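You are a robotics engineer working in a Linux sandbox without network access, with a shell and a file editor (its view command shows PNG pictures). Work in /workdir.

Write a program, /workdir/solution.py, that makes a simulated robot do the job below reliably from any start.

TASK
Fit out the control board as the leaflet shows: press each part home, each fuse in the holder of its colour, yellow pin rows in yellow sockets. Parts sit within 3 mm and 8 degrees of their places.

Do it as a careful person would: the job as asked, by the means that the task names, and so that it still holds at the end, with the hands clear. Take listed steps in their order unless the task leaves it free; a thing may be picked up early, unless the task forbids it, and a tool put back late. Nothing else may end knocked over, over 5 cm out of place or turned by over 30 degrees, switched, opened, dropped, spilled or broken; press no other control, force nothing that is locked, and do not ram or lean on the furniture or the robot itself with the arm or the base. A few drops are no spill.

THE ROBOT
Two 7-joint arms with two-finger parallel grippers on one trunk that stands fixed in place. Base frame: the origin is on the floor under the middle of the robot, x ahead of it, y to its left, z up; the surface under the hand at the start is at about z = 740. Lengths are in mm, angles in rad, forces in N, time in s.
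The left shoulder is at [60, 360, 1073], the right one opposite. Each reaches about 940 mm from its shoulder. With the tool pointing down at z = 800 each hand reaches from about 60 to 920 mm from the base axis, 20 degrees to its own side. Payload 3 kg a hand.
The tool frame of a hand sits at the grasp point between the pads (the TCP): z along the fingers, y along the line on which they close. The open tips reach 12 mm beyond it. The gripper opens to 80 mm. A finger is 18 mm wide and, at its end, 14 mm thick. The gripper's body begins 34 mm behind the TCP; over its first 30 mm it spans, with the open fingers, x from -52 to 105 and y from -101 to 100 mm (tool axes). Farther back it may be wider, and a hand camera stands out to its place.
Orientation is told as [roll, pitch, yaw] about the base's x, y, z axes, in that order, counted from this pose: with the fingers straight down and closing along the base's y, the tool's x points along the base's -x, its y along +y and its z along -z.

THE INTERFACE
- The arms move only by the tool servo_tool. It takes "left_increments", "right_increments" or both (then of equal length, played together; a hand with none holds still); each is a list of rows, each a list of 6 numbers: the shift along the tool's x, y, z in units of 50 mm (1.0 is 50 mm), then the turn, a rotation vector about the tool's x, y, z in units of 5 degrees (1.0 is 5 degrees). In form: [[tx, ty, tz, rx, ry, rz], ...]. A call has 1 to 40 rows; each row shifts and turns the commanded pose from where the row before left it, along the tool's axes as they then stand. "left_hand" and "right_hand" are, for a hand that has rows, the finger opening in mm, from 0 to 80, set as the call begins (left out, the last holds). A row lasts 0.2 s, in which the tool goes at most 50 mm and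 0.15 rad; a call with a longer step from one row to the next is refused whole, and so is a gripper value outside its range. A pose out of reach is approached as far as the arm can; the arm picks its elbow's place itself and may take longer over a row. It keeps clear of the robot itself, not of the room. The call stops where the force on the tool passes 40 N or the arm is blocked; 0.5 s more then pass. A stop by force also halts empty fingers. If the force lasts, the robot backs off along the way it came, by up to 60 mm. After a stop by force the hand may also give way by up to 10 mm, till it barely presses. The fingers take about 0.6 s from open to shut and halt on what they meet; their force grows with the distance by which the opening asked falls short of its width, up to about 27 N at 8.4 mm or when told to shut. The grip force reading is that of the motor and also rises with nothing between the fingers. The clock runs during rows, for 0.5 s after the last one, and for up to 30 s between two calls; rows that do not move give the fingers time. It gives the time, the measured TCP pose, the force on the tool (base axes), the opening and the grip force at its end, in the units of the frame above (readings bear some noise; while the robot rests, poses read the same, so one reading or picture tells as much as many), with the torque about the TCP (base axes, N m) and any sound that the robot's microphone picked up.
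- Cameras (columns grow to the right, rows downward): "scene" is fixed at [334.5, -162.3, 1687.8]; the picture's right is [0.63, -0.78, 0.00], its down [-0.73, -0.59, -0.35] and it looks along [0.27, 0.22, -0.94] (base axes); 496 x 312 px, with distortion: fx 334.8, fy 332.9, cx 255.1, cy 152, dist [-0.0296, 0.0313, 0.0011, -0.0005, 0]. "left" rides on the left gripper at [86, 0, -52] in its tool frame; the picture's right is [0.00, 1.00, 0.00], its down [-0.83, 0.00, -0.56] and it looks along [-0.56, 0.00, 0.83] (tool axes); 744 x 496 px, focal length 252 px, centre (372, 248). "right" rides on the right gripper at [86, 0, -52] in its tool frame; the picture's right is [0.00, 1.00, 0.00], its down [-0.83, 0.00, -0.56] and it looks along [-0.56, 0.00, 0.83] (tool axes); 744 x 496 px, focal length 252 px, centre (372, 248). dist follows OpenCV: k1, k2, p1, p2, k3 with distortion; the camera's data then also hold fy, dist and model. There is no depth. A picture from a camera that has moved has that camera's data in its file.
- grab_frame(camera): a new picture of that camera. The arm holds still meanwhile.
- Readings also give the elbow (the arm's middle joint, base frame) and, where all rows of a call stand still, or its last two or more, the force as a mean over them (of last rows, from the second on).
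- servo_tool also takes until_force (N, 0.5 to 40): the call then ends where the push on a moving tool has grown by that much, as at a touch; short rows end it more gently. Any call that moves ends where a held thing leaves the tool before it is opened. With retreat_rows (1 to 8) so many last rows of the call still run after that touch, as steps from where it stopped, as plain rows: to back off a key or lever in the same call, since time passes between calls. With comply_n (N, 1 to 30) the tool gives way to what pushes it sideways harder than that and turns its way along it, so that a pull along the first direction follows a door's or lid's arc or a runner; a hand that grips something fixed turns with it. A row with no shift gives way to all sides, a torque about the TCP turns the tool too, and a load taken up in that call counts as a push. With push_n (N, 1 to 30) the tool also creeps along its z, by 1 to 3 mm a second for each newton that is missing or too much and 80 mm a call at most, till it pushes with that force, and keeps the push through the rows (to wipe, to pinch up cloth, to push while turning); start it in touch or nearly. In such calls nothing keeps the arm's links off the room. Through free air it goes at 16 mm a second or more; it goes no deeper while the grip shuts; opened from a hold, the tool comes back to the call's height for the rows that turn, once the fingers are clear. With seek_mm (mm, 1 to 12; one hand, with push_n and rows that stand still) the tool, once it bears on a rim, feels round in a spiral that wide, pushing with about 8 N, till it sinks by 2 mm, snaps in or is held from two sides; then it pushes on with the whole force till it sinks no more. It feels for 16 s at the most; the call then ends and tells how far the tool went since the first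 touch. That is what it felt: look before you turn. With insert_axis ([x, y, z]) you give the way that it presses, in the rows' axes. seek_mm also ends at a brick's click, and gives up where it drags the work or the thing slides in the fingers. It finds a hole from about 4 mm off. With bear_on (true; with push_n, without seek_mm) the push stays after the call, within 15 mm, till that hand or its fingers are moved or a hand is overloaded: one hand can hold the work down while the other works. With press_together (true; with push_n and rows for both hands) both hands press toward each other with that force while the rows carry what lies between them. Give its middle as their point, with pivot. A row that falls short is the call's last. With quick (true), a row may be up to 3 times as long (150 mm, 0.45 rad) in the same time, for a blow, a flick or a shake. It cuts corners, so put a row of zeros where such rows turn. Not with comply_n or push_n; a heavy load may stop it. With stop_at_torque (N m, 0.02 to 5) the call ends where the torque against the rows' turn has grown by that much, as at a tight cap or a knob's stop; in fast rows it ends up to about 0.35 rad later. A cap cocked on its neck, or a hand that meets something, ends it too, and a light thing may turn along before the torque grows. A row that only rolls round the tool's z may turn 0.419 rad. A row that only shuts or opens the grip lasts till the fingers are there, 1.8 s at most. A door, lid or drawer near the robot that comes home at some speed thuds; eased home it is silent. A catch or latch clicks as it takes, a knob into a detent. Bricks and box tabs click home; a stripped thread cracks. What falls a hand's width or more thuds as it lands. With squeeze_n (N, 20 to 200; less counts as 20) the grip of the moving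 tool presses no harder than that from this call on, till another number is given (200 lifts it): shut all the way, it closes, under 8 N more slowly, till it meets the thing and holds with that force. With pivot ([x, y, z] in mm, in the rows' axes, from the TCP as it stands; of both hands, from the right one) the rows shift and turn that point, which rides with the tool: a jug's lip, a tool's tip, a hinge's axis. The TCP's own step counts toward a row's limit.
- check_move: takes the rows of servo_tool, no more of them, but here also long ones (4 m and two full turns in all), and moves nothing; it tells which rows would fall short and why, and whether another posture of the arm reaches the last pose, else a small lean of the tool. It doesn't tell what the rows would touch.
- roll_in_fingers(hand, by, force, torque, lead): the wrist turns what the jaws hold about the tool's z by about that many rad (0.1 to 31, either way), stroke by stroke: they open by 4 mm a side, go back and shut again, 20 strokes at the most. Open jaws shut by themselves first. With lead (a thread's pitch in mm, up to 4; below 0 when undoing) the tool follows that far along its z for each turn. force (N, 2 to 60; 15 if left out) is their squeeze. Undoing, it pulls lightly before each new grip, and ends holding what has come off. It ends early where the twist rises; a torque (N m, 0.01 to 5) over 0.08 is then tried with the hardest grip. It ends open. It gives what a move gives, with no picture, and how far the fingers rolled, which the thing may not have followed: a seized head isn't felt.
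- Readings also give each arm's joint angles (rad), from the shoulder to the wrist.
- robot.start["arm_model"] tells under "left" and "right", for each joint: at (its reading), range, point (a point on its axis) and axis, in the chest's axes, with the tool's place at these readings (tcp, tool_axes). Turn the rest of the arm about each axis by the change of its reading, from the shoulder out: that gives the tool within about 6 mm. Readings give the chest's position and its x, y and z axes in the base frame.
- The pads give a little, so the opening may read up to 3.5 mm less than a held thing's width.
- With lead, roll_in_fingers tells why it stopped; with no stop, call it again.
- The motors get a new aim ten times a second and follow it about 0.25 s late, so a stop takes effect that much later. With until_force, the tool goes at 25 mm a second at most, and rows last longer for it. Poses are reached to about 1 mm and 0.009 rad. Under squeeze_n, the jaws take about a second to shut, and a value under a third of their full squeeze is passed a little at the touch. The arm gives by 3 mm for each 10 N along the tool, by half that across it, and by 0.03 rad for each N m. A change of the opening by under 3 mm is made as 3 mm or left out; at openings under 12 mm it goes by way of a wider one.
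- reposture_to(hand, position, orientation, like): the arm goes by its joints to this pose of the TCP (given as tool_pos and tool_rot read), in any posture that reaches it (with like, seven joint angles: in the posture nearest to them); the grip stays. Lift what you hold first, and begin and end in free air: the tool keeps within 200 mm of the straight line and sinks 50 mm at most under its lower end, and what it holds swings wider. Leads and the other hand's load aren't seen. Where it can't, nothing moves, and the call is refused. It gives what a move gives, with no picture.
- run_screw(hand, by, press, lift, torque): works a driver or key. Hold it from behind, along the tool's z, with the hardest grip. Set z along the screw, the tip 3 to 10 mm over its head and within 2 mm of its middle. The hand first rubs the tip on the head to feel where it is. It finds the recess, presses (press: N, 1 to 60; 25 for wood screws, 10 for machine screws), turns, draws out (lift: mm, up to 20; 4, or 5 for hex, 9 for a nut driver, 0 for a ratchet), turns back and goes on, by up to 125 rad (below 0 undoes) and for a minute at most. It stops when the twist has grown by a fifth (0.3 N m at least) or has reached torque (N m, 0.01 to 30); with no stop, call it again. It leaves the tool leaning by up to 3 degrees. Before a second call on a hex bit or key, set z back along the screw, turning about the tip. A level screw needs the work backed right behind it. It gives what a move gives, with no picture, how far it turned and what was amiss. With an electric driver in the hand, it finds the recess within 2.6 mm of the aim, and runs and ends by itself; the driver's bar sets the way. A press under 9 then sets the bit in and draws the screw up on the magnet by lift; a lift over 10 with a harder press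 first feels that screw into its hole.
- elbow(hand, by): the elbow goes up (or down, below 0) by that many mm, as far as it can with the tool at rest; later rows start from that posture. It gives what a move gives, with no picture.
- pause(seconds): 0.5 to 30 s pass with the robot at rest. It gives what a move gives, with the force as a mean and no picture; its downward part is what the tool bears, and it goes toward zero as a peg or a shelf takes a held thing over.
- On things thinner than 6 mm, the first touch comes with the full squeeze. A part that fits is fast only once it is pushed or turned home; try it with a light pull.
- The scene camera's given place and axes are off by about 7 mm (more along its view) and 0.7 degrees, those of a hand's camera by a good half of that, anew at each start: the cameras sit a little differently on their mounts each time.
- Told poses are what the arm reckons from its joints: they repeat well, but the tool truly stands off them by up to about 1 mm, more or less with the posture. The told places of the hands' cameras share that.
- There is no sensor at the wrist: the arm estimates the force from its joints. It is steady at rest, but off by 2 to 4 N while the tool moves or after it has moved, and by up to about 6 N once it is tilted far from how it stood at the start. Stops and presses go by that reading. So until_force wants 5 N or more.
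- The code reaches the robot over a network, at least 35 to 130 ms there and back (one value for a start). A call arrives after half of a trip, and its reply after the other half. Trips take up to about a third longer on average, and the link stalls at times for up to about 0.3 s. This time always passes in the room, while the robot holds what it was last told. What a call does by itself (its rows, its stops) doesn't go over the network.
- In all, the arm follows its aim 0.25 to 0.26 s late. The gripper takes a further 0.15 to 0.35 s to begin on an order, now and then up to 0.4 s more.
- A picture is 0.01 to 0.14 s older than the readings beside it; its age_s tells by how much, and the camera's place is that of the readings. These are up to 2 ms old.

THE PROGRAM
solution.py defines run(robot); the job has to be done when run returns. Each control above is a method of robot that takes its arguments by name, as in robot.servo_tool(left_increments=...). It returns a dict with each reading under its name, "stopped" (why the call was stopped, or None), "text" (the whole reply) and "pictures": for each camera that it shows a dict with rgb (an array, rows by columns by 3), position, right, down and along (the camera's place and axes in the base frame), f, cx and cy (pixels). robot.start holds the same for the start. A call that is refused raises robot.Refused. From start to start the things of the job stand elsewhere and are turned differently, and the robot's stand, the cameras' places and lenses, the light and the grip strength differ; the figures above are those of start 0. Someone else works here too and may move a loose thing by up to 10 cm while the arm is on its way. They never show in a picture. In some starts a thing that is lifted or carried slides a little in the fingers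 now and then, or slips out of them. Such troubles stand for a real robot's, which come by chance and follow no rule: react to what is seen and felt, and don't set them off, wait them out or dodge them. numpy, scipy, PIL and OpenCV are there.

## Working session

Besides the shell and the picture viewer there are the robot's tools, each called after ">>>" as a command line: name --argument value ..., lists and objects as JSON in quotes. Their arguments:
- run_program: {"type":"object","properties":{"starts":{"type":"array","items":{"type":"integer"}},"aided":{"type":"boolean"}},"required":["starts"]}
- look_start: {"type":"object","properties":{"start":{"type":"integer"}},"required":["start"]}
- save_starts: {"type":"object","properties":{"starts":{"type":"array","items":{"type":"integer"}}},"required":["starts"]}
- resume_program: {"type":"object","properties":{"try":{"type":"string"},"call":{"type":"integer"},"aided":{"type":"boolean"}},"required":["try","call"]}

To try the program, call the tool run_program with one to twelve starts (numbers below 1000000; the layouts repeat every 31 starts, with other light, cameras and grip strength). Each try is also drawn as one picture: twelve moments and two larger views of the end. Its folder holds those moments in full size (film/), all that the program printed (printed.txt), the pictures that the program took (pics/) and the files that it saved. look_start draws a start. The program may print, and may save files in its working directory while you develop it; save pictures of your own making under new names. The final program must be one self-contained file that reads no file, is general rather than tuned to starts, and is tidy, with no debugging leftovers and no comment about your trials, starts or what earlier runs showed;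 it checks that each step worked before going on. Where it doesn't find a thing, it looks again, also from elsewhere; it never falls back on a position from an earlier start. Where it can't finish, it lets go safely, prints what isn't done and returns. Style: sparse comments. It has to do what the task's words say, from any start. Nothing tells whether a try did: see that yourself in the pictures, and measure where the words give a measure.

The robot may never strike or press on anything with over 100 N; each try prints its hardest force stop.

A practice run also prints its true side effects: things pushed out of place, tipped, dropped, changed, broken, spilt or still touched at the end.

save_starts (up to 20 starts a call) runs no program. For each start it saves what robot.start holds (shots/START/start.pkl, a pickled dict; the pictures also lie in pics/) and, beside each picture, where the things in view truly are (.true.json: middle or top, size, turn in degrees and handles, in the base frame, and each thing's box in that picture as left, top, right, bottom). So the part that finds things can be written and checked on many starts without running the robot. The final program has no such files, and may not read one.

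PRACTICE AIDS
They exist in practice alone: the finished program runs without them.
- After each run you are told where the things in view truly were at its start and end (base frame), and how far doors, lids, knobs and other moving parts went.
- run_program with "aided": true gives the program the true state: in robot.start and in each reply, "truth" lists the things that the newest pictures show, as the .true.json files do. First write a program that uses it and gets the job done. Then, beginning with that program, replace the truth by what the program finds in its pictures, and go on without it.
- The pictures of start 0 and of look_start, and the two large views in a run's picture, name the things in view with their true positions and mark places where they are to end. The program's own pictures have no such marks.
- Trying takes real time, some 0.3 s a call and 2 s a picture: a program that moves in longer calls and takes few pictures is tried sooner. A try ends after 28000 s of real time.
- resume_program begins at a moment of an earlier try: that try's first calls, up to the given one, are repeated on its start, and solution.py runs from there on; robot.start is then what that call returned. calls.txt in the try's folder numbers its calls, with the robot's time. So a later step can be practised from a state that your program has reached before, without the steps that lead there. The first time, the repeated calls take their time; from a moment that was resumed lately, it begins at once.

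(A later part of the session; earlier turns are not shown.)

```bash
cd /workdir && cat src/80_handling.py src/85_seating.py src/90_job.py
```

```text
# ---------------------------------------------------------------- handling a part

def grip_prior(part, views, degrees, mm):
    """A prior on a held part that may be so far off about and along the tool's axes; one view tells no depth."""
    tool, spring = views[0].tool, stiffness(degrees, mm)
    if len(views) == 1:
        sight = unit(part.middle - apply(inv(tool), views[0].pose[:3, 3]))
        spring[3:, 3:] += np.outer(sight, sight) / 0.2 ** 2
    link = carry(inv(part.pose) @ shift(*part.middle))
    return tool @ part.pose, link.T @ spring @ link


def refit_held(part, views, degrees, mm):
    """A held part as some views show it, the holder's first, if it sits about as it did."""
    seen = refine(part, views, [], grip_prior(part, views, degrees, mm), 0.15 * (len(views) - 1))
    return part.at(inv(views[0].tool) @ seen.pose)


def measure_held(part, views):
    """The same where it may have slid or swung between the fingers, or be the other way round."""
    kind, tool, middle = part.kind, views[0].tool, shift(*part.middle)
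    poses = [tool @ middle @ shift(x, 0, z) @ turn(y=tilt) @ inv(middle) @ part.pose
             for x, z in ((0, 0), (0, 5), (5, 0), (-5, 0), (0, -5)) for tilt in (0, -18, 18, -36, 36)]
    prior, first = grip_prior(part, views, (4, 15, 4), (4, 0.6, 4)), [tool @ refit_held(part, views, (1, 3, 1), (2, 0.4, 2)).pose]
    for step, keep in ((3, 4), (2, 2), (1, 1)):
        patches = part_patches(kind, views, [], np.concatenate([apply(pose, kind.outline.verts) for pose in poses + first]), step, 6)
        fits = sorted((fit(patches, pose, prior, 0.15, 8) for pose in poses + first * (step < 3)), key=lambda found: found[1])
        poses = [pose for pose, _, _ in fits[:keep]]
    pads = finger_boxes(views[0].width + 2).at(tool)
    seen = right_way_round(part.at(poses[0]), views, [], lambda kind, poses: -kind.boxes.at(poses).gap(pads, 0))
    return refit_held(seen.at(inv(tool) @ seen.pose), views, (1, 3, 1), (2, 0.4, 2))


def both_views(hand):
    """What the holder's camera and the other hand's see of a held part."""
    own, other = hand.look(), hand.other.look(settled=True)
    other.things += own.things
    return [own, other]


class Handler(Planner):
    """Picks parts up, measures how they sit in the fingers, passes them on and puts them down."""

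    def take(self, hand, part, grasp, target):
        """Notes that the fingers have shut on a part, for which they were aimed at a target."""
        off = (inv(hand.pose) @ target)[:3, 3] * (1, 0, 1)
        hand.held, hand.span = Part(part.kind, shift(*off) @ inv(grasp.pose), part.gain), hand.width + 1

    def pick(self, hand, part, grasp):
        kind, opening = part.kind, grasp.width + 2 * grasp.play
        self.clear_away(hand.other, part.middle)
        hand.grip(opening)
        self.travel(hand, part.pose @ grasp.pose @ shift(z=-STANDOFF))
        view, things = hand.look(), self.things(part) + kit_piece(self.board, part.middle)
        seen = refine(part, [view], things, held_still(kind, part.pose, (1, 1, 4), (2.5, 2.5, 0.3)), 0)
        trace("hover", seen.middle - part.middle, part.gain, seen.gain, views=[view], things=[(kind.shape, seen.pose)])
        self.loose.remove(part)
        if not plain_to_see(seen, [view], things) or kind.differ(seen.pose, part.pose)[0] > 4:
            raise Lost(kind, part.middle)
        target = seen.pose @ grasp.pose
        deeper = 2.5 * (finger_boxes(grasp.width).at(target).gap(FLOORS.at(self.board)) < 2)
        hand.move(target @ shift(z=6 - STANDOFF))
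        there = hand.touch(target @ shift(z=deeper), 2.5 + deeper) < 2.5 + deeper
        trace("down", dg(log(inv(target) @ hand.pose)), deeper, hand.force)
        if there:
            hand.grip(0)
        trace("grip", hand.width, grasp.width)
        if not there or hand.width < min(grasp.width / 2, 7):
            self.tried.append(target)
            hand.grip(opening)
            hand.move(target @ shift(z=-STANDOFF))
            raise Lost(kind, part.middle)
        self.take(hand, part, grasp, target)
        hand.move(shift(z=45) @ hand.pose)

    def show(self, hand):
        """Holds a part where both cameras see it."""
        for places in (lambda: hand.showings, lambda: self.showings(hand)):
            hand.showings = places()
            for place in hand.showings:
                try:
                    return self.bring_together(hand, *place)
                except NoWay as why:
                    trace("no showing", why)
        raise NoWay("the hands find no place to look at the part")

    def gauge(self, hand):
        """Measures how a part sits in the fingers, and which way round."""
        self.show(hand)
        part, views = hand.held, both_views(hand)
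        seen = measure_held(part, views)
        if len(part.kind.twins) == 1:
            poses = views[0].tool @ seen.pose, views[0].tool @ seen.pose @ turn(z=180)
            patches = held_patches(part.kind, views, poses[0], 1)
            kept, turned = (fit(patches, pose, held_still(part.kind, pose, 1, 0.4), 0.15, 5)[1] for pose in poses)
            trace("way round", turned / kept)
            if turned < 0.95 * kept:
                seen = measure_held(Part(part.kind, seen.pose @ turn(z=180)), views)
        trace("gauge", hand.name, seen.middle - part.middle, dg(log(seen.pose @ inv(part.pose)))[:3], seen.gain,
              views=views, things=[(part.kind.shape, views[0].tool @ seen.pose)])
        hand.held = seen
        if seen.gain < 0.03:
            raise NoWay("it is not plain how the part is held")

    def meet(self, giver, takes, costs):
        """Brings the hands together for one of some grasps; gives that grasp."""
        taker, links = giver.other, giver.held.pose @ takes.pose
        for n, tool, mine, its in self.meetings(giver, links, costs):
            try:
                near = tool @ links[n] @ shift(z=-STANDOFF - 10)
                self.bring_together(giver, tool, mine, near, taker.chain.solve(near[None], its[None])[0][0])
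                taker.grip(takes.width[n] + 2 * takes.play[n])
                return takes[n]
            except NoWay as why:
                trace("no meeting", why)
        raise NoWay("the hands find no place to meet")

    def pass_over(self, giver, ends):
        """Hands the part to the other hand, in one of the given grasps; gives the hand that has it then."""
        taker, part, giving = giver.other, giver.held, Grasps.of(giver)
        pairs = couples(giving, ends)
        if not pairs:
            raise NoWay("the other hand cannot take the part")
        takes, plays = ends[[j for _, _, j in pairs]], np.array([2.5, 3.5, 5.0])
        holder = (PALM + finger_boxes(giver.width)).at(giving.pose[0])
        takes.play = plays[np.argmax([np.minimum(takes.fingers(play).gap(holder), 0.6 * play) for play in plays], 0)]
        grasp = self.meet(giver, takes, [cost for cost, _, _ in pairs])
        views = both_views(giver)
        seen = refit_held(part, views, part.pose, 0.7, (1.5, 0.3, 1.5))
        trace("spot", seen.middle - part.middle, seen.gain, "grasp", grasp.pose[:3, 3], grasp.pose[:3, 2], grasp.width, grasp.play,
              pairs[0][0], views=views, things=[(part.kind.shape, views[0].tool @ seen.pose)])
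        if norm(seen.middle - part.middle) > 1.5:
            return giver
        target = giver.pose @ between(part.pose, seen.pose, 0.5) @ grasp.pose
        taker.move(target @ shift(z=6 - STANDOFF))
        there = taker.touch(target, 2) < 2
        if there:
            taker.grip(0)
        trace("taken", dg(log(inv(target) @ taker.pose)), taker.width, taker.force, giver.force)
        if not there or not -3.5 < taker.width - grasp.width < 1.5:
            taker.grip(grasp.width + 2 * grasp.play)
            taker.move(target @ shift(z=-STANDOFF - 10))
            return giver
        self.take(taker, part, grasp, target)
        giver.release(2.5)
        giver.move(giver.pose @ shift(z=-STANDOFF - 15))
        return taker

    def free_spot(self):
        """A clear place on the table before the kit board."""
        spots = apply(self.board, list(product(range(-200, 201, 40), (-165, -200), (TABLE_TOP,))))
        crowd = [sum(max(90 - norm((spot - part.middle)[:2]), 0) for part in self.loose) for spot in spots]
        return spots[np.argmin(np.array(crowd) + norm(spots[:, :2] - (470, 0), axis=1) / 10)]

    def put_down(self, hand):
        """Lays the held part on the free table, and looks how it lies."""
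        part, kind, spot = hand.held, hand.held.kind, self.free_spot()
        rests = [kind.lying(turn(z=yaw) @ rest @ twin, spot, spot[2])
                 for rest in kind.rests for twin in kind.twins for yaw in range(0, 360, 30)]
        tools = np.array(rests) @ inv(part.pose)
        drop = np.maximum(0.3 - finger_boxes(hand.span, hand.span + 8).at(tools).gap(FLOORS.at(self.board)), 0)
        tools[:, 2, 3] += drop
        costs = drop + 5 * (1 + tools[:, 2, 2]) + 0.4 * np.array([apply(rest, kind.weight)[2] - spot[2] for rest in rests])
        costs[(PALM.at(tools).gap(self.scenery()) < 6) | (tools[:, 2, 2] > -0.6)] = np.inf
        self.clear_away(hand.other, spot)
        n = self.choose(hand, shift(z=35) @ tools, costs)
        if n is None:
            raise NoWay("there is no way to put the part down")
        hand.touch(shift(z=-4) @ tools[n], 12)
        trace("laid", (hand.pose - tools[n])[:3, 3], drop[n])
        hand.release(4)
        hand.move(hand.pose @ shift(z=-STANDOFF - 10))
        self.look_for(kind, spot)


# ---------------------------------------------------------------- seating a part

FILLED = [Shape(prisms + PARTS[name]) for name, prisms, _ in SEATS]
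PUSH = 30.0
AIMS = (0, 0), (0.7, 0.5), (-0.7, -0.5), (-0.5, 0.7), (0.5, -0.7)


class Fitter(Handler):
    """Presses parts home and checks them."""

    def marks(self):
        return [(FILLED[k] if k in self.seated else shape, lead) for k, (shape, lead) in enumerate(MARKS)]

    def sight_board(self, view):
        """The board as this view has it; if it has been pushed, the parts that lie on the kit have gone along."""
        board, _, gain = fit_board(view, self.board, self.marks(), doubt=((0.1, 0.1, 1), (3, 3, 0.5)))
        trace("board", dg(log(inv(self.board) @ board)), round(gain, 2), sharpness(board_patches(view, board, self.marks()), board))
        step = log(inv(self.board) @ board) * (0, 0, 1, 1, 1, 0)
        moved = self.board @ exp(step * (0.7 if norm(step[3:]) > 1 else 0.3))
        for part in self.loose:
            if floor_under(apply(inv(self.board), part.middle)) == KIT_TOP:
                part.pose = moved @ inv(self.board) @ part.pose
        self.set_board(moved)
        return board

    def hover(self, hand, k):
        """Holds the part over its seat; gives the seat's pose, or None if the part has slid on the way."""
        part, twins = hand.held, hand.held.kind.twins
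        self.park(hand.other)
        tools = np.array([self.seat(k) @ twin @ inv(part.pose) for twin in twins])
        n = self.choose(hand, shift(z=35) @ tools, np.where(PALM.at(tools).gap(self.scenery()) > 4, 0, np.inf))
        if n is None:
            raise NoWay("the part cannot be brought to its seat")
        view = hand.look()
        seen = refit_held(part, [view], part.pose, 0.7, (2, 0.3, 2))
        trace("check", seen.middle - part.middle, dg(log(seen.pose @ inv(part.pose)))[:3], seen.gain,
              views=[view], things=[(part.kind.shape, view.tool @ seen.pose)])
        view.things.append((part.kind.shape, view.tool @ seen.pose))
        seat = self.sight_board(view) @ MARKS[k][1]
        trace("seat", views=[view], things=[(MARKS[k][0], seat)], at=seat[:3, 3])
        if norm(seen.middle - part.middle) < 1:
            return seat @ twins[n]

    @staticmethod
    def feel_in(hand, seat):
        """Presses the part into its socket; while it only bears on the rim, other aims are tried."""
        part, rim, hand.snapped = hand.held, hand.held.kind.pins, False

        def where():
            return (inv(seat) @ hand.pose @ part.pose)[:3, 3]

        for aim in AIMS:
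            for height in (7, 3, 5, 3, 5, 3):
                hand.move(seat @ shift(*aim, rim + height) @ inv(part.pose))
                if height == 3 and norm(where()[:2] - aim) < 0.35:
                    break
            above = where()
            hand.touch(seat @ shift(*aim, -1) @ inv(part.pose), rim + 3.5)
            touched = where()
            for _ in range(3):
                height = where()[2]
                hand.push(PUSH)
                if hand.snapped or where()[2] > height - 0.6:
                    break
            trace("push", aim, above, touched, where(), hand.force, hand.snapped, hand.width)
            if hand.snapped:
                return
            hand.push(1)
            trace("eased", where(), hand.force)
            if where()[2] < rim - 2:
                return
            hand.move(seat @ shift(*where()[:2], rim + 6) @ inv(part.pose))

    def comes_free(self, hand, k):
        """Lifts the part off, unless the board comes along: then it is in its socket, and is set back."""
        low = hand.pose
        hand.move(shift(z=4) @ low)
        view = hand.look()
        view.things.append((hand.held.kind.shape, view.tool @ hand.held.pose))
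        board = fit_board(view, self.board @ shift(z=2), self.marks(), doubt=((2, 2, 1), (1, 1, 5)))[0]
        risen = (inv(self.seat(k)) @ board @ MARKS[k][1])[2, 3]
        trace("risen", risen, dg(log(inv(self.board) @ board)), views=[view], things=[(MARKS[k][0], board @ MARKS[k][1])])
        hand.move(low if risen > 1.8 else shift(z=35) @ low)
        return risen <= 1.8

    def let_go(self, hand):
        grasp, plays = Grasps.of(hand).moved(hand.pose @ hand.held.pose), np.array([2, 3, 4])
        hand.release(plays[np.argmax([min(grasp.fingers(play).gap(self.scenery())[0] + 1, play) for play in plays])])
        hand.move(hand.pose @ shift(z=-STANDOFF))

    def press(self, hand, k):
        """Presses on a part in its socket with the shut fingers."""
        part = self.seated.pop(k)
        self.set_board(self.board)
        top = self.seat(k) @ shift(z=part.kind.top + PAD_TIP)
        tools = np.array([top @ turn(z=yaw) @ DOWN @ shift(x, y) for yaw in range(0, 360, 45) for x in (0, -3, 3) for y in (0, -4, 4)])
        room = hand.body(tools, 0).gap(self.scenery(), 4)
        self.seated[k] = part
        self.set_board(self.board)
        hand.grip(0)
        costs = np.where(room > 0.5, 4 - room + norm(tools[:, :3, 3] - top[:3, 3], axis=1) / 2, np.inf)
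        n = self.choose(hand, shift(z=35) @ tools, costs)
        if n is not None:
            hand.touch(shift(z=-2) @ tools[n], part.kind.pins + 4)
            for force in (PUSH, PUSH, 1):
                hand.push(force)
                trace("pressed", (hand.pose - tools[n])[:3, 3], hand.force, hand.snapped)
            hand.move(shift(z=35) @ tools[n])

    def insert(self, hand, k):
        """Tells whether the part has gone into its seat; if not, it is still held."""
        part, seat = hand.held, self.hover(hand, k)
        if seat is None:
            return False
        self.feel_in(hand, seat)
        if not hand.snapped and self.comes_free(hand, k):
            return False
        self.let_go(hand)
        self.seated[k] = part
        self.set_board(self.board)
        if not hand.snapped:
            self.press(hand, k)
        return True


# ---------------------------------------------------------------- the job

ATTEMPTS = 6


class Job(Fitter):
    def fetch(self, k, ends):
        """Picks up the easiest of the parts for a seat; gives the hand and whether the grasp does for more than carrying."""
        kind = KINDS[SEATS[k][0]]
        if not any(part.kind is kind for part in self.loose):
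            self.survey()
        ways = [(part, *way) for part in self.loose if part.kind is kind for way in self.routes(part, k, ends)[:1]]
        if not ways:
            raise NoWay(f"there is no {kind.name} to be had")
        part, cost, hand, grasp, sound = min(ways, key=lambda way: way[1])
        trace("route", k, kind.name, cost, hand.name, part.middle.round(), np.degrees(np.arccos(part.pose[2, 2].clip(-1, 1))), sound)
        self.pick(hand, part, grasp)
        return hand, sound

    def deliver(self, hand, k, ends):
        for _ in range(6):
            self.gauge(hand)
            if not len(self.at_seat(hand, Grasps.of(hand), k)):
                hand = self.pass_over(hand, ends[hand.other])
            elif self.insert(hand, k):
                return
        raise Trouble("the part does not go in")

    def back_off(self):
        for hand in self.hands:
            if hand.body(hand.pose).gap(self.surroundings(hand)) < SWING_ROOM:
                hand.slide(shift(z=15) @ hand.pose @ shift(z=-25))

    def fit_out(self, k):
        kind, lost = KINDS[SEATS[k][0]], None
        for _ in range(ATTEMPTS):
            try:
                self.back_off()
                for hand in self.hands:
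                    if hand.held:
                        self.put_down(hand)
                if lost:
                    self.look_for(lost.kind, lost.at)
                lost, ends = None, {hand: self.at_seat(hand, kind.grasps, k, True) for hand in self.hands}
                hand, sound = self.fetch(k, ends)
                if sound:
                    return self.deliver(hand, k, ends)
            except Trouble as why:
                trace("TROUBLE", why)
                lost = why if isinstance(why, Lost) else None
```

```bash
cd /workdir && cat src/15_models.py dev/rec.py dev/main.py mk.sh build.sh dev/common.py
```

```text
# ---------------------------------------------------------------- the things of the job
# A part's origin lies in the plane on which it seats, with its pins below; a socket's lies in its top.

def headers(half, count, pin=0.55, long=5.78):
    prisms, (low, high) = [], CARD
    for x, paint in ((-half, "yellow"), (half, "black")):
        prisms += [block(x, 0, 2.26, count * 2.54, 0, low, paint), block(x, 0, 2.06, count * 2.54, high, high + 0.5, paint)]
        prisms += [block(x, (k - (count - 1) / 2) * 2.54, pin, pin, -long, 0, "gold") for k in range(count)]
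    return prisms


def driver(root=6.73, wide=8.8, deep=13.86, fin=0.98):
    return headers(6.35, 8) + [block(0, 0, 15.33, 20.29, *CARD, "white"), block(0, 0, wide, deep, CARD[1], root, "navy")] + [
        block(0, k * (deep - fin), wide, fin, root, 15.5, "navy") for k in np.linspace(-1, 1, 6) / 2]


def radio():
    return headers(8.89, 8) + [
        block(0, 0, 20.3, 25.41, *CARD, "purple"), block(0, -2.97, 13.14, 15.95, CARD[1], 7.1, "steel"),
        block(0, 9.35, 13.45, 5.04, CARD[1], CARD[1], "copper")]


def display(top=8.49):
    return headers(16.51, 4) + [
        block(0, 0, 36.36, 25.51, *CARD, "wine"), block(0, 0, 28.02, 22.13, CARD[1], top, "white"),
        block(0, 0, 24.68, 17.67, top, top, "screen")]


def fuse(paint, lip=9.71):
    return [block(side * 4.59, 0, 4.95, 0.55, -6.78, 0, "steel") for side in (-1, 1)] + [
        block(0, 0, 18.47, 3.85, 0, lip, paint), block(0, 0, 18.92, 4.6, lip, 12.38, paint)]


def relay(wide=5.99, thick=0.55, long=8.77, x=5.45, top=23.14):
    return [block(-x, 0, wide, thick, -long, 0, "gold"), block(x, 0, thick, wide, -long, 0, "gold"),
            block(0, 0, 22.6, 14.94, 0, top, "grey"), block(-8.04, 0, 4.78, 11.91, top, top, "white")]


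def plug(top=13.45, deep=11.5):
    return [wedge(-3.15, 3.13, 14.17, 9.46, -7.52, 0, "green"), block(0, 0, 14.78, deep, 0, top, "green")] + [
        prism for side in (-1, 1) for prism in (disc(side * 3.51, 0, 2.04, top, top + 0.55, "steel"),
                                                block(side * 3.8, -deep / 2 - 1 / 20, 4.08, 1 / 10, 2.94, 7.96, "slate"))]


def strips(half, count):
    return [prism for x, paint in ((-half, "yellow"), (half, "black")) for prism in (
        block(x, 0, 3.9, count * 2.54 + 1.11, -STRIP, 0, paint), block(x, 0, 1.61, count * 2.54 - 0.69, 0, 0, paint + " slot"))]


def holder(paint):
    return [block(0, 0, 18.94, 8.24, -HOLDER, 0, paint)] + [
        block(side * 4.61, 0, 6.51, 1.86, 0, 0, paint + " slot") for side in (-1, 1)]


def relay_socket(x=5.51, long=14.13, wide=8.9, slot=7.44, slit=1.93):
    return [block(-x / 1 + (2 * x - wide / 2 - long / 2) / 2, 0, 2 * x - wide / 2 + long / 2, wide, -BASE, 0, "ivory"),
            block(x, 0, wide, long, -BASE, 0, "ivory"),
            block(-x, 0, slot, slit, 0, 0, "ivory slot"), block(x, 0, slit, slot, 0, 0, "ivory slot")]


def plug_socket(outer=5.26, inner=3.45):
    return [wedge(-outer, outer, 19.8, 12.97, -SHROUD, 0, "mint"), wedge(-inner, inner, 14.46, 9.74, 0, 0, "mint slot")]


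def finger(pad=9.36, root=-5.03, tip=10.34, knee=-22.23, outer=26.09, inner=17.95, half=8.31, wide=8.04):
    """Its x is the tool's y from the pad's face, its y the tool's z."""
    return [([(0, root), (pad, root), (pad, tip), (0, tip)], -half, half, "pad"),
            ([(pad, root), (14.81, root), (14.41, tip), (pad, tip)], -half, half, "finger"),
            ([(inner, knee), (outer, knee), (16.15, root), (7.95, root)], -wide, wide, "finger"),
            ([(inner, -34), (outer, -34), (outer, knee), (inner, knee)], -wide, wide, "finger"),
            ([(12, -34), (inner, -34), (inner, knee), (13, knee)], -wide, wide, "finger")]


CARD = 2.45, 4.17
STRIP, HOLDER, BASE, SHROUD = 7.65, 9.1, 9.85, 7.84
FINGER = Shape(finger())
PARTS = {"driver": driver(), "radio": radio(), "red fuse": fuse("red"), "blue fuse": fuse("blue"), "relay": relay(),
         "display": display(), "plug": plug()}

# The seats in the leaflet's order, on the board whose origin is the middle of its top face.
SEATS = [("driver", strips(6.35, 8), (-60 + 29 * k, 32, STRIP)) for k in range(4)] + [
    ("radio", strips(8.89, 8), (59.94, 29.97, STRIP)),
    ("red fuse", holder("red"), (-21.17, -2.65, HOLDER)), ("blue fuse", holder("blue"), (11.84, -2.75, HOLDER)),
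    ("relay", relay_socket(), (-57.7, -2.56, BASE)), ("display", strips(16.51, 4), (53.91, -21.74, STRIP))] + [
    ("plug", plug_socket(), (-62.16 + 29 * k, -37.56, SHROUD)) for k in range(3)]
MARKS = [(Shape(prisms), shift(*at)) for _, prisms, at in SEATS]
MARKS += [(Shape([block(0, 0, 11.74, 11.09, 0, 0.46, "slate")]), shift(19.74, -43.87))]
MARKS += [(Shape([disc(0, 0, 2.61, 0, 1.06, "white")]), shift(x * 75.89, y * 50.89)) for x in (-1, 1) for y in (-1, 1)]

KIT_TOP, TABLE_TOP = -12.2, -26.2
NESTS = [([block(0, 0, 8.66, 18.08, 0, 10.51, "slate")], (x, y)) for x in (-234.92, -183.13) for y in (8.1, 65.91)]
NESTS += [([block(0, 0, 13.4, 23.2, 0, 10.5, "slate")], (-127.6, 66.2)),
          ([block(0, 0, 28.5, 23.2, 0, 10.5, "slate")], (-134.7, -2.6))]
NESTS += [([block(0, 0, 21.13, 7.44, 0, 7.94, "slate")], (x, 60.53)) for x in (140.1, 194.72)]
NESTS += [([block(0, side * 5.74, 23.27, 2.18, 0, 10.35, "slate") for side in (-1, 1)]
           + [block(side * 10.72, 0, 2.32, 9, 0, 9.66, "slate") for side in (-1, 1)], (164.72, 3.63))]
NESTS += [([wedge(-6.3, 7.53, 22.47, 15.13, 0, 8.16, "slate")], (x, -59.3)) for x in (130.19, 179.63, 229.52)]
NESTS = [(Shape(prisms), shift(*at, KIT_TOP + 0.4)) for prisms, at in NESTS]
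TRAY = Shape([block(0, 0, 176, 126, KIT_TOP, -2, "black")] + [
    block(x * 88, y * 61, 16, 22, KIT_TOP, y / 100, "slate") for x in (-1, 1) for y in (-1, 1)])


def fingers(width):
    """The two fingers as things in the tool's frame."""
    return [(FINGER, turn(z=yaw) @ shift(y=width / 2) @ frame(np.eye(3)[:, [1, 2, 0]])) for yaw in (0, 180)]


import pickle, time, os, sys
np.set_printoptions(precision=2, suppress=True, linewidth=170, legacy='1.25')
NAME={'stepper driver':'driver','radio module':'radio','display module':'display','red blade fuse':'red fuse','blue blade fuse':'blue fuse','heater relay':'relay','terminal plug':'plug'}
def dg(v):return np.r_[np.degrees(v[:3]),v[3:6]]


def note(*a):
    with open('trace.txt', 'a') as f: print(*a, file=f)


class Recorder:
    def __init__(s, robot):
        s.r = robot; s.start = robot.start; s.Refused = robot.Refused; s.n = 0; s.truth = robot.start.get('truth'); s.last = robot.start

    def __getattr__(s, name):
        if name.startswith('__'): raise AttributeError(name)
        def f(**k):
            s.n += 1
            try: r = getattr(s.r, name)(**k)
            except s.Refused as e:
                s.n -= 1
                with open('log.txt', 'a') as f: f.write(f'-- REFUSED {name} {e}\n')
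                raise
            with open('log.txt', 'a') as f:
                short = {a: (np.round(np.sum(v, 0) * (50, 50, 50, 5, 5, 5), 2).tolist(), len(v)) if 'incr' in a else np.round(v, 2).tolist() if isinstance(v, list) else v for a, v in k.items()}
                f.write(f'## {s.n} {name} {short}\n' + r['text'] + '\n')
            if r.get('stopped') and 'until_force' not in k or 'heard' in r['text'] and 'snap' not in r['text']: note(s.n, '!!', name, r.get('stopped'), [l for l in r['text'].splitlines() if 'heard' in l])
            s.truth = r.get('truth') or s.truth; s.last = r
            return r
        return f


def checkpoint(b, name):
    class P(pickle.Pickler):
        def persistent_id(s, o):
            if isinstance(o, Recorder): return 'R'
            if isinstance(o, Kind): return 'K' + o.name
            if isinstance(o, type) and globals().get(o.__name__) is o and o.__module__ == Kind.__module__: return 'G' + o.__name__
    with open(name + '.pkl', 'wb') as f: P(f, 2).dump([(type(o), o.__dict__) for o in [b]][0] if 0 else b)


def restore(R, path):
    class U(pickle.Unpickler):
        def persistent_load(s, i): return R if i == 'R' else KINDS[i[1:]] if i[0] == 'K' else globals()[i[1:]]
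    b = U(open(path, 'rb')).load()
    b.hands[0].readings.update(R.start)
    for h in b.hands: h.__dict__.setdefault('showings', [])
    return b


def picture(views, things, name, at, size=70, sc=4):
    out = []
    for v in views:
        u = v.project(at).astype(int); lo = u - size
        im = np.pad(v.image, ((300, 300), (300, 300), (0, 0)))[lo[1] + 300:lo[1] + 300 + 2 * size, lo[0] + 300:lo[0] + 300 + 2 * size]
        if im.shape[:2] != (2 * size,) * 2: continue
        im = cv2.resize(np.clip(255 * (np.maximum(im, 0) / 255) ** .8, 0, 255).astype('u1')[..., ::-1], None, fx=sc, fy=sc, interpolation=cv2.INTER_CUBIC)
        for shape, pose in things:
            uv = (v.project(apply(pose, shape.verts)) - lo) * sc - .5; eye = apply(inv(pose), v.pose[:3, 3])
            lab = np.zeros(im.shape[:2], np.uint16)
            for k in shape.order(eye): cv2.fillConvexPoly(lab, uv[shape.faces[k]].round().astype('i4'), int(k) + 1)
            e = np.zeros(lab.shape, bool); e[1:] |= lab[1:] != lab[:-1]; e[:, 1:] |= lab[:, 1:] != lab[:, :-1]
            im[e] = im[e] * .45 + np.array([140, 0, 140])
        out.append(im)
    if out: cv2.imwrite(name + '.png', np.hstack(out))


TRACE = {'n': 0, 'R': None, 'pics': True}


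def trace(tag, *a, views=None, things=(), at=None):
    R = TRACE['R']; n = R.n if R else 0; err = []; t = None
    if R and R.truth and views and tag not in ('seat', 'risen'):
        shape, pose = things[0]; c = apply(pose, shape.centre) - TRACE.get('off', 0)
        t = min((t for t in R.truth if t['name'] in NAME), key=lambda t: norm(t['centre'] - c), default=None)
        if t and norm(t['centre'] - c) < 15:
            d = t['centre'] - c; s = unit(c - views[0].pose[:3, 3]); y = views[0].pose[:3, 0]
            err = ['| true', np.round([d @ s, d @ y, d @ np.cross(s, y)], 1), round(t['tilt'] - np.degrees(np.arccos(pose[2, 2].clip(-1, 1))), 1)]
    note(n, tag, *[round(float(x), 2) if isinstance(x, (float, np.floating)) else x for x in a], *err)
    if views and TRACE['pics']:
        at = apply(things[0][1], things[0][0].centre) if at is None else at
        if tag != 'prior': picture(views, things, f'p{n:04d}_{tag}', at, 60, 3)
        kind = [k for k, v in KINDS.items() if v.shape is things[0][0]]
        with open(f'v{n:04d}_{tag}.pkl', 'wb') as f:
            pickle.dump(dict(views=[dict(im=v.image.astype('f2') if tag not in ('prior', 'seat') else None, pose=v.pose, f=v.focal, blur=v.blur, tool=v.tool, width=v.width) for v in views],
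                             poses=[p for _, p in things], kind=kind, truth=t, off=TRACE.get('off'), args=[x for x in a if not isinstance(x, Exception)]), f)


def resume(robot, path, n):
    R = TRACE['R'] = Recorder(robot); R.n = n
    return R, restore(R, path)
def report(R,b,k):
    c=apply(b.seat(k),KINDS[SEATS[k][0]].shape.centre)
    note('==',k,SEATS[k][0],k in b.seated,[(np.round(t['centre']-c,1).tolist(),t['yaw'],t['tilt']) for t in R.truth or [] if t['name'] in NAME and norm(t['centre']-c)<12],'ck',R.n)
def go(R,b,stop=12):
    for k in range(stop):
        if k in b.seated:continue
        t0=time.time();b.fit_out(k);report(R,b,k);checkpoint(b,f'ck{R.n}');note('real',round(time.time()-t0))
def run(robot):
    if CK:
        R,b=resume(robot,CK,int(CK.split('ck')[-1][:-4]))
        if not b.loose and not b.seated:b.survey();checkpoint(b,f'ck{R.n}');note('surveyed',R.n,len(b.loose))
    else:
        R=TRACE['R']=Recorder(robot);b=Job(R);b.prepare();checkpoint(b,f'ck{R.n}');b.survey();checkpoint(b,f'ck{R.n}');note('surveyed',R.n,len(b.loose))
    go(R,b,STOP);print('seated',sorted(b.seated))
#!/bin/sh
# mk.sh STOP [RUN CALL]: dev build that does the seats below STOP, perhaps from a checkpoint
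./build.sh dev/rec.py dev/main.py
echo "STOP=$1" >> solution.py
if [ -n "$2" ]; then echo "CK='$(ls -d /workdir/runs/$2_*)/ck$3.pkl'" >> solution.py; else echo "CK=None" >> solution.py; fi
python3 -m py_compile solution.py && tail -2 solution.py
#!/bin/sh
# build.sh [dev files...]: solution.py = src/*.py + the given files
cat src/*.py "$@" > solution.py
import pickle,time,sys,glob,os,re
from multiprocessing import Pool
for _f in sorted(glob.glob('/workdir/src/*.py')):exec(compile(open(_f).read(),_f,'exec'))
np.set_printoptions(precision=2,suppress=True,linewidth=170)
def dg(v):return np.r_[np.degrees(v[:3]),v[3:6]]
def show(ps,pose,sc=3):
    out=[]
    for p in ps:
        if p.empty:continue
        p.compare(pose)
        if p.area<3:continue
        im=p.image;m=p.miss.reshape(im.shape)
        out.append(cv2.resize(np.clip(np.vstack([im,im-m,128+2*m]),0,255).astype('u1')[...,::-1],None,fx=sc,fy=sc,interpolation=cv2.INTER_CUBIC))
    return hcat(out)
def hcat(out):
    h=max(o.shape[0] for o in out)
    return np.hstack([np.pad(o,((0,h-len(o)),(0,2),(0,0))) for o in out])
def vcat(out):
    h=max(o.shape[1] for o in out)
    return np.vstack([np.pad(o,((0,2),(0,h-o.shape[1]),(0,0))) for o in out])
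NAME={'stepper driver':'driver','radio module':'radio','display module':'display','red blade fuse':'red fuse','blue blade fuse':'blue fuse','heater relay':'relay','terminal plug':'plug'}
MODELS='/workdir/src/15_models.py'
def literals(text,a,b):
    i,j=text.index(a),text.index(b)
    return [m for m in re.finditer(r'(?<![\w.])\d+\.\d+',text) if i<=m.start()<j and m.group() not in('2.54','6.35','8.89','16.51')]
def tune(a,b,cost,refit,rounds=5,h=.3,skip=()):
    """tunes the float literals of the models file between the texts a and b"""
    global _one
    text=open(MODELS).read();ms=[m for k,m in enumerate(literals(text,a,b)) if k not in skip];x=np.array([float(m.group()) for m in ms]);x0=x.copy()
    def made(x):
        t=text
        for m,v in list(zip(ms,x))[::-1]:t=t[:m.start()]+(repr(round(float(v),2)) if v>=0 else '(%r)'%round(float(v),2))+t[m.end():]
        return t
    def _one(k):
        c=[]
        for e in(-h,h):
            y=x.copy();y[k]+=e;exec(made(y),globals());c.append(cost())
        cur=c[0]+c[1]-2*c0
        return np.clip((c[0]-c[1])/2/cur*h,-.6,.6) if cur>0 else .4*np.sign(c[0]-c[1])*(abs(c[0]-c[1])>1e-3*c0)
    for it in range(rounds):
        exec(made(x),globals());refit();c0=cost();print(round(c0),end=' ',flush=True)
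        with Pool(2) as pool:x=x+.7*np.array(pool.map(_one,range(len(x))))
    exec(made(x),globals());refit();open(MODELS,'w').write(made(x));print(round(cost()),[(a,round(float(b),2)) for a,b in zip(x0.tolist(),x) if abs(a-b)>.08])
exec(open('/workdir/dev/rec.py').read())
import json
def ck(run,name):
    class R:start={}
    return restore(R,f'/workdir/runs/{run}/{name}.pkl')
def shot(run,n,b,width):
    f=glob.glob(f'/workdir/runs/{run}/pics/{n:03d}_*.png')[0];d=json.load(open(f[:-3]+'json'));h=b.hands['right' in f]
    d['rgb']=cv2.imread(f)[...,::-1];h.readings[h.name+'_gripper_width']=width
    return h.look(d)
def load_v(f):
    d=pickle.load(open(f,'rb'));vs=[]
    for v in d['views']:
        w=View(v['im'].astype('f4'),v['pose'],v['f'],(372,248),v['blur']);w.tool,w.width=v['tool'],v['width']
        w.things=[(s,w.tool@l) for s,l in fingers(w.width)];vs.append(w)
    if len(vs)>1:vs[1].things+=vs[0].things
    return vs,KINDS[d['kind'][0]],d['poses'][0],d['truth'],d['args']
def run_views(run,b,lo=0,hi=99999):
    """{call: View} of a run's pictures, with the mounts of checkpoint b"""
    fs=sorted(glob.glob(f'/workdir/runs/{run}/pics/*.png'),key=lambda f:int(f.split('/')[-1].split('_')[0]))[3:]
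    rd={};out={};k=0
    for l in open(f'/workdir/runs/{run}/log.txt'):
        m=re.match(r'(\w+_(tool_pos|tool_rot|gripper_width)): (.*)',l)
        if m:rd[m[1]]=eval(m[3])
        m=re.match(r"## (\d+) grab_frame \{'camera': '(\w+)'",l)
        if m:
            f=fs[k];k+=1;n=int(m[1]);assert m[2] in f
            if lo<=n<=hi and m[2]!='scene':
                h=b.hands[m[2]=='right'];d=json.load(open(f[:-3]+'json'));d['rgb']=cv2.imread(f)[...,::-1]
                old=dict(h.readings);h.readings.update(rd);out[n]=h.look(d);h.readings.update(old)
    return out
def cks(run):
    return sorted(int(f.split('/ck')[-1][:-4]) for f in glob.glob(f'/workdir/runs/{run}/ck*.pkl'))
```

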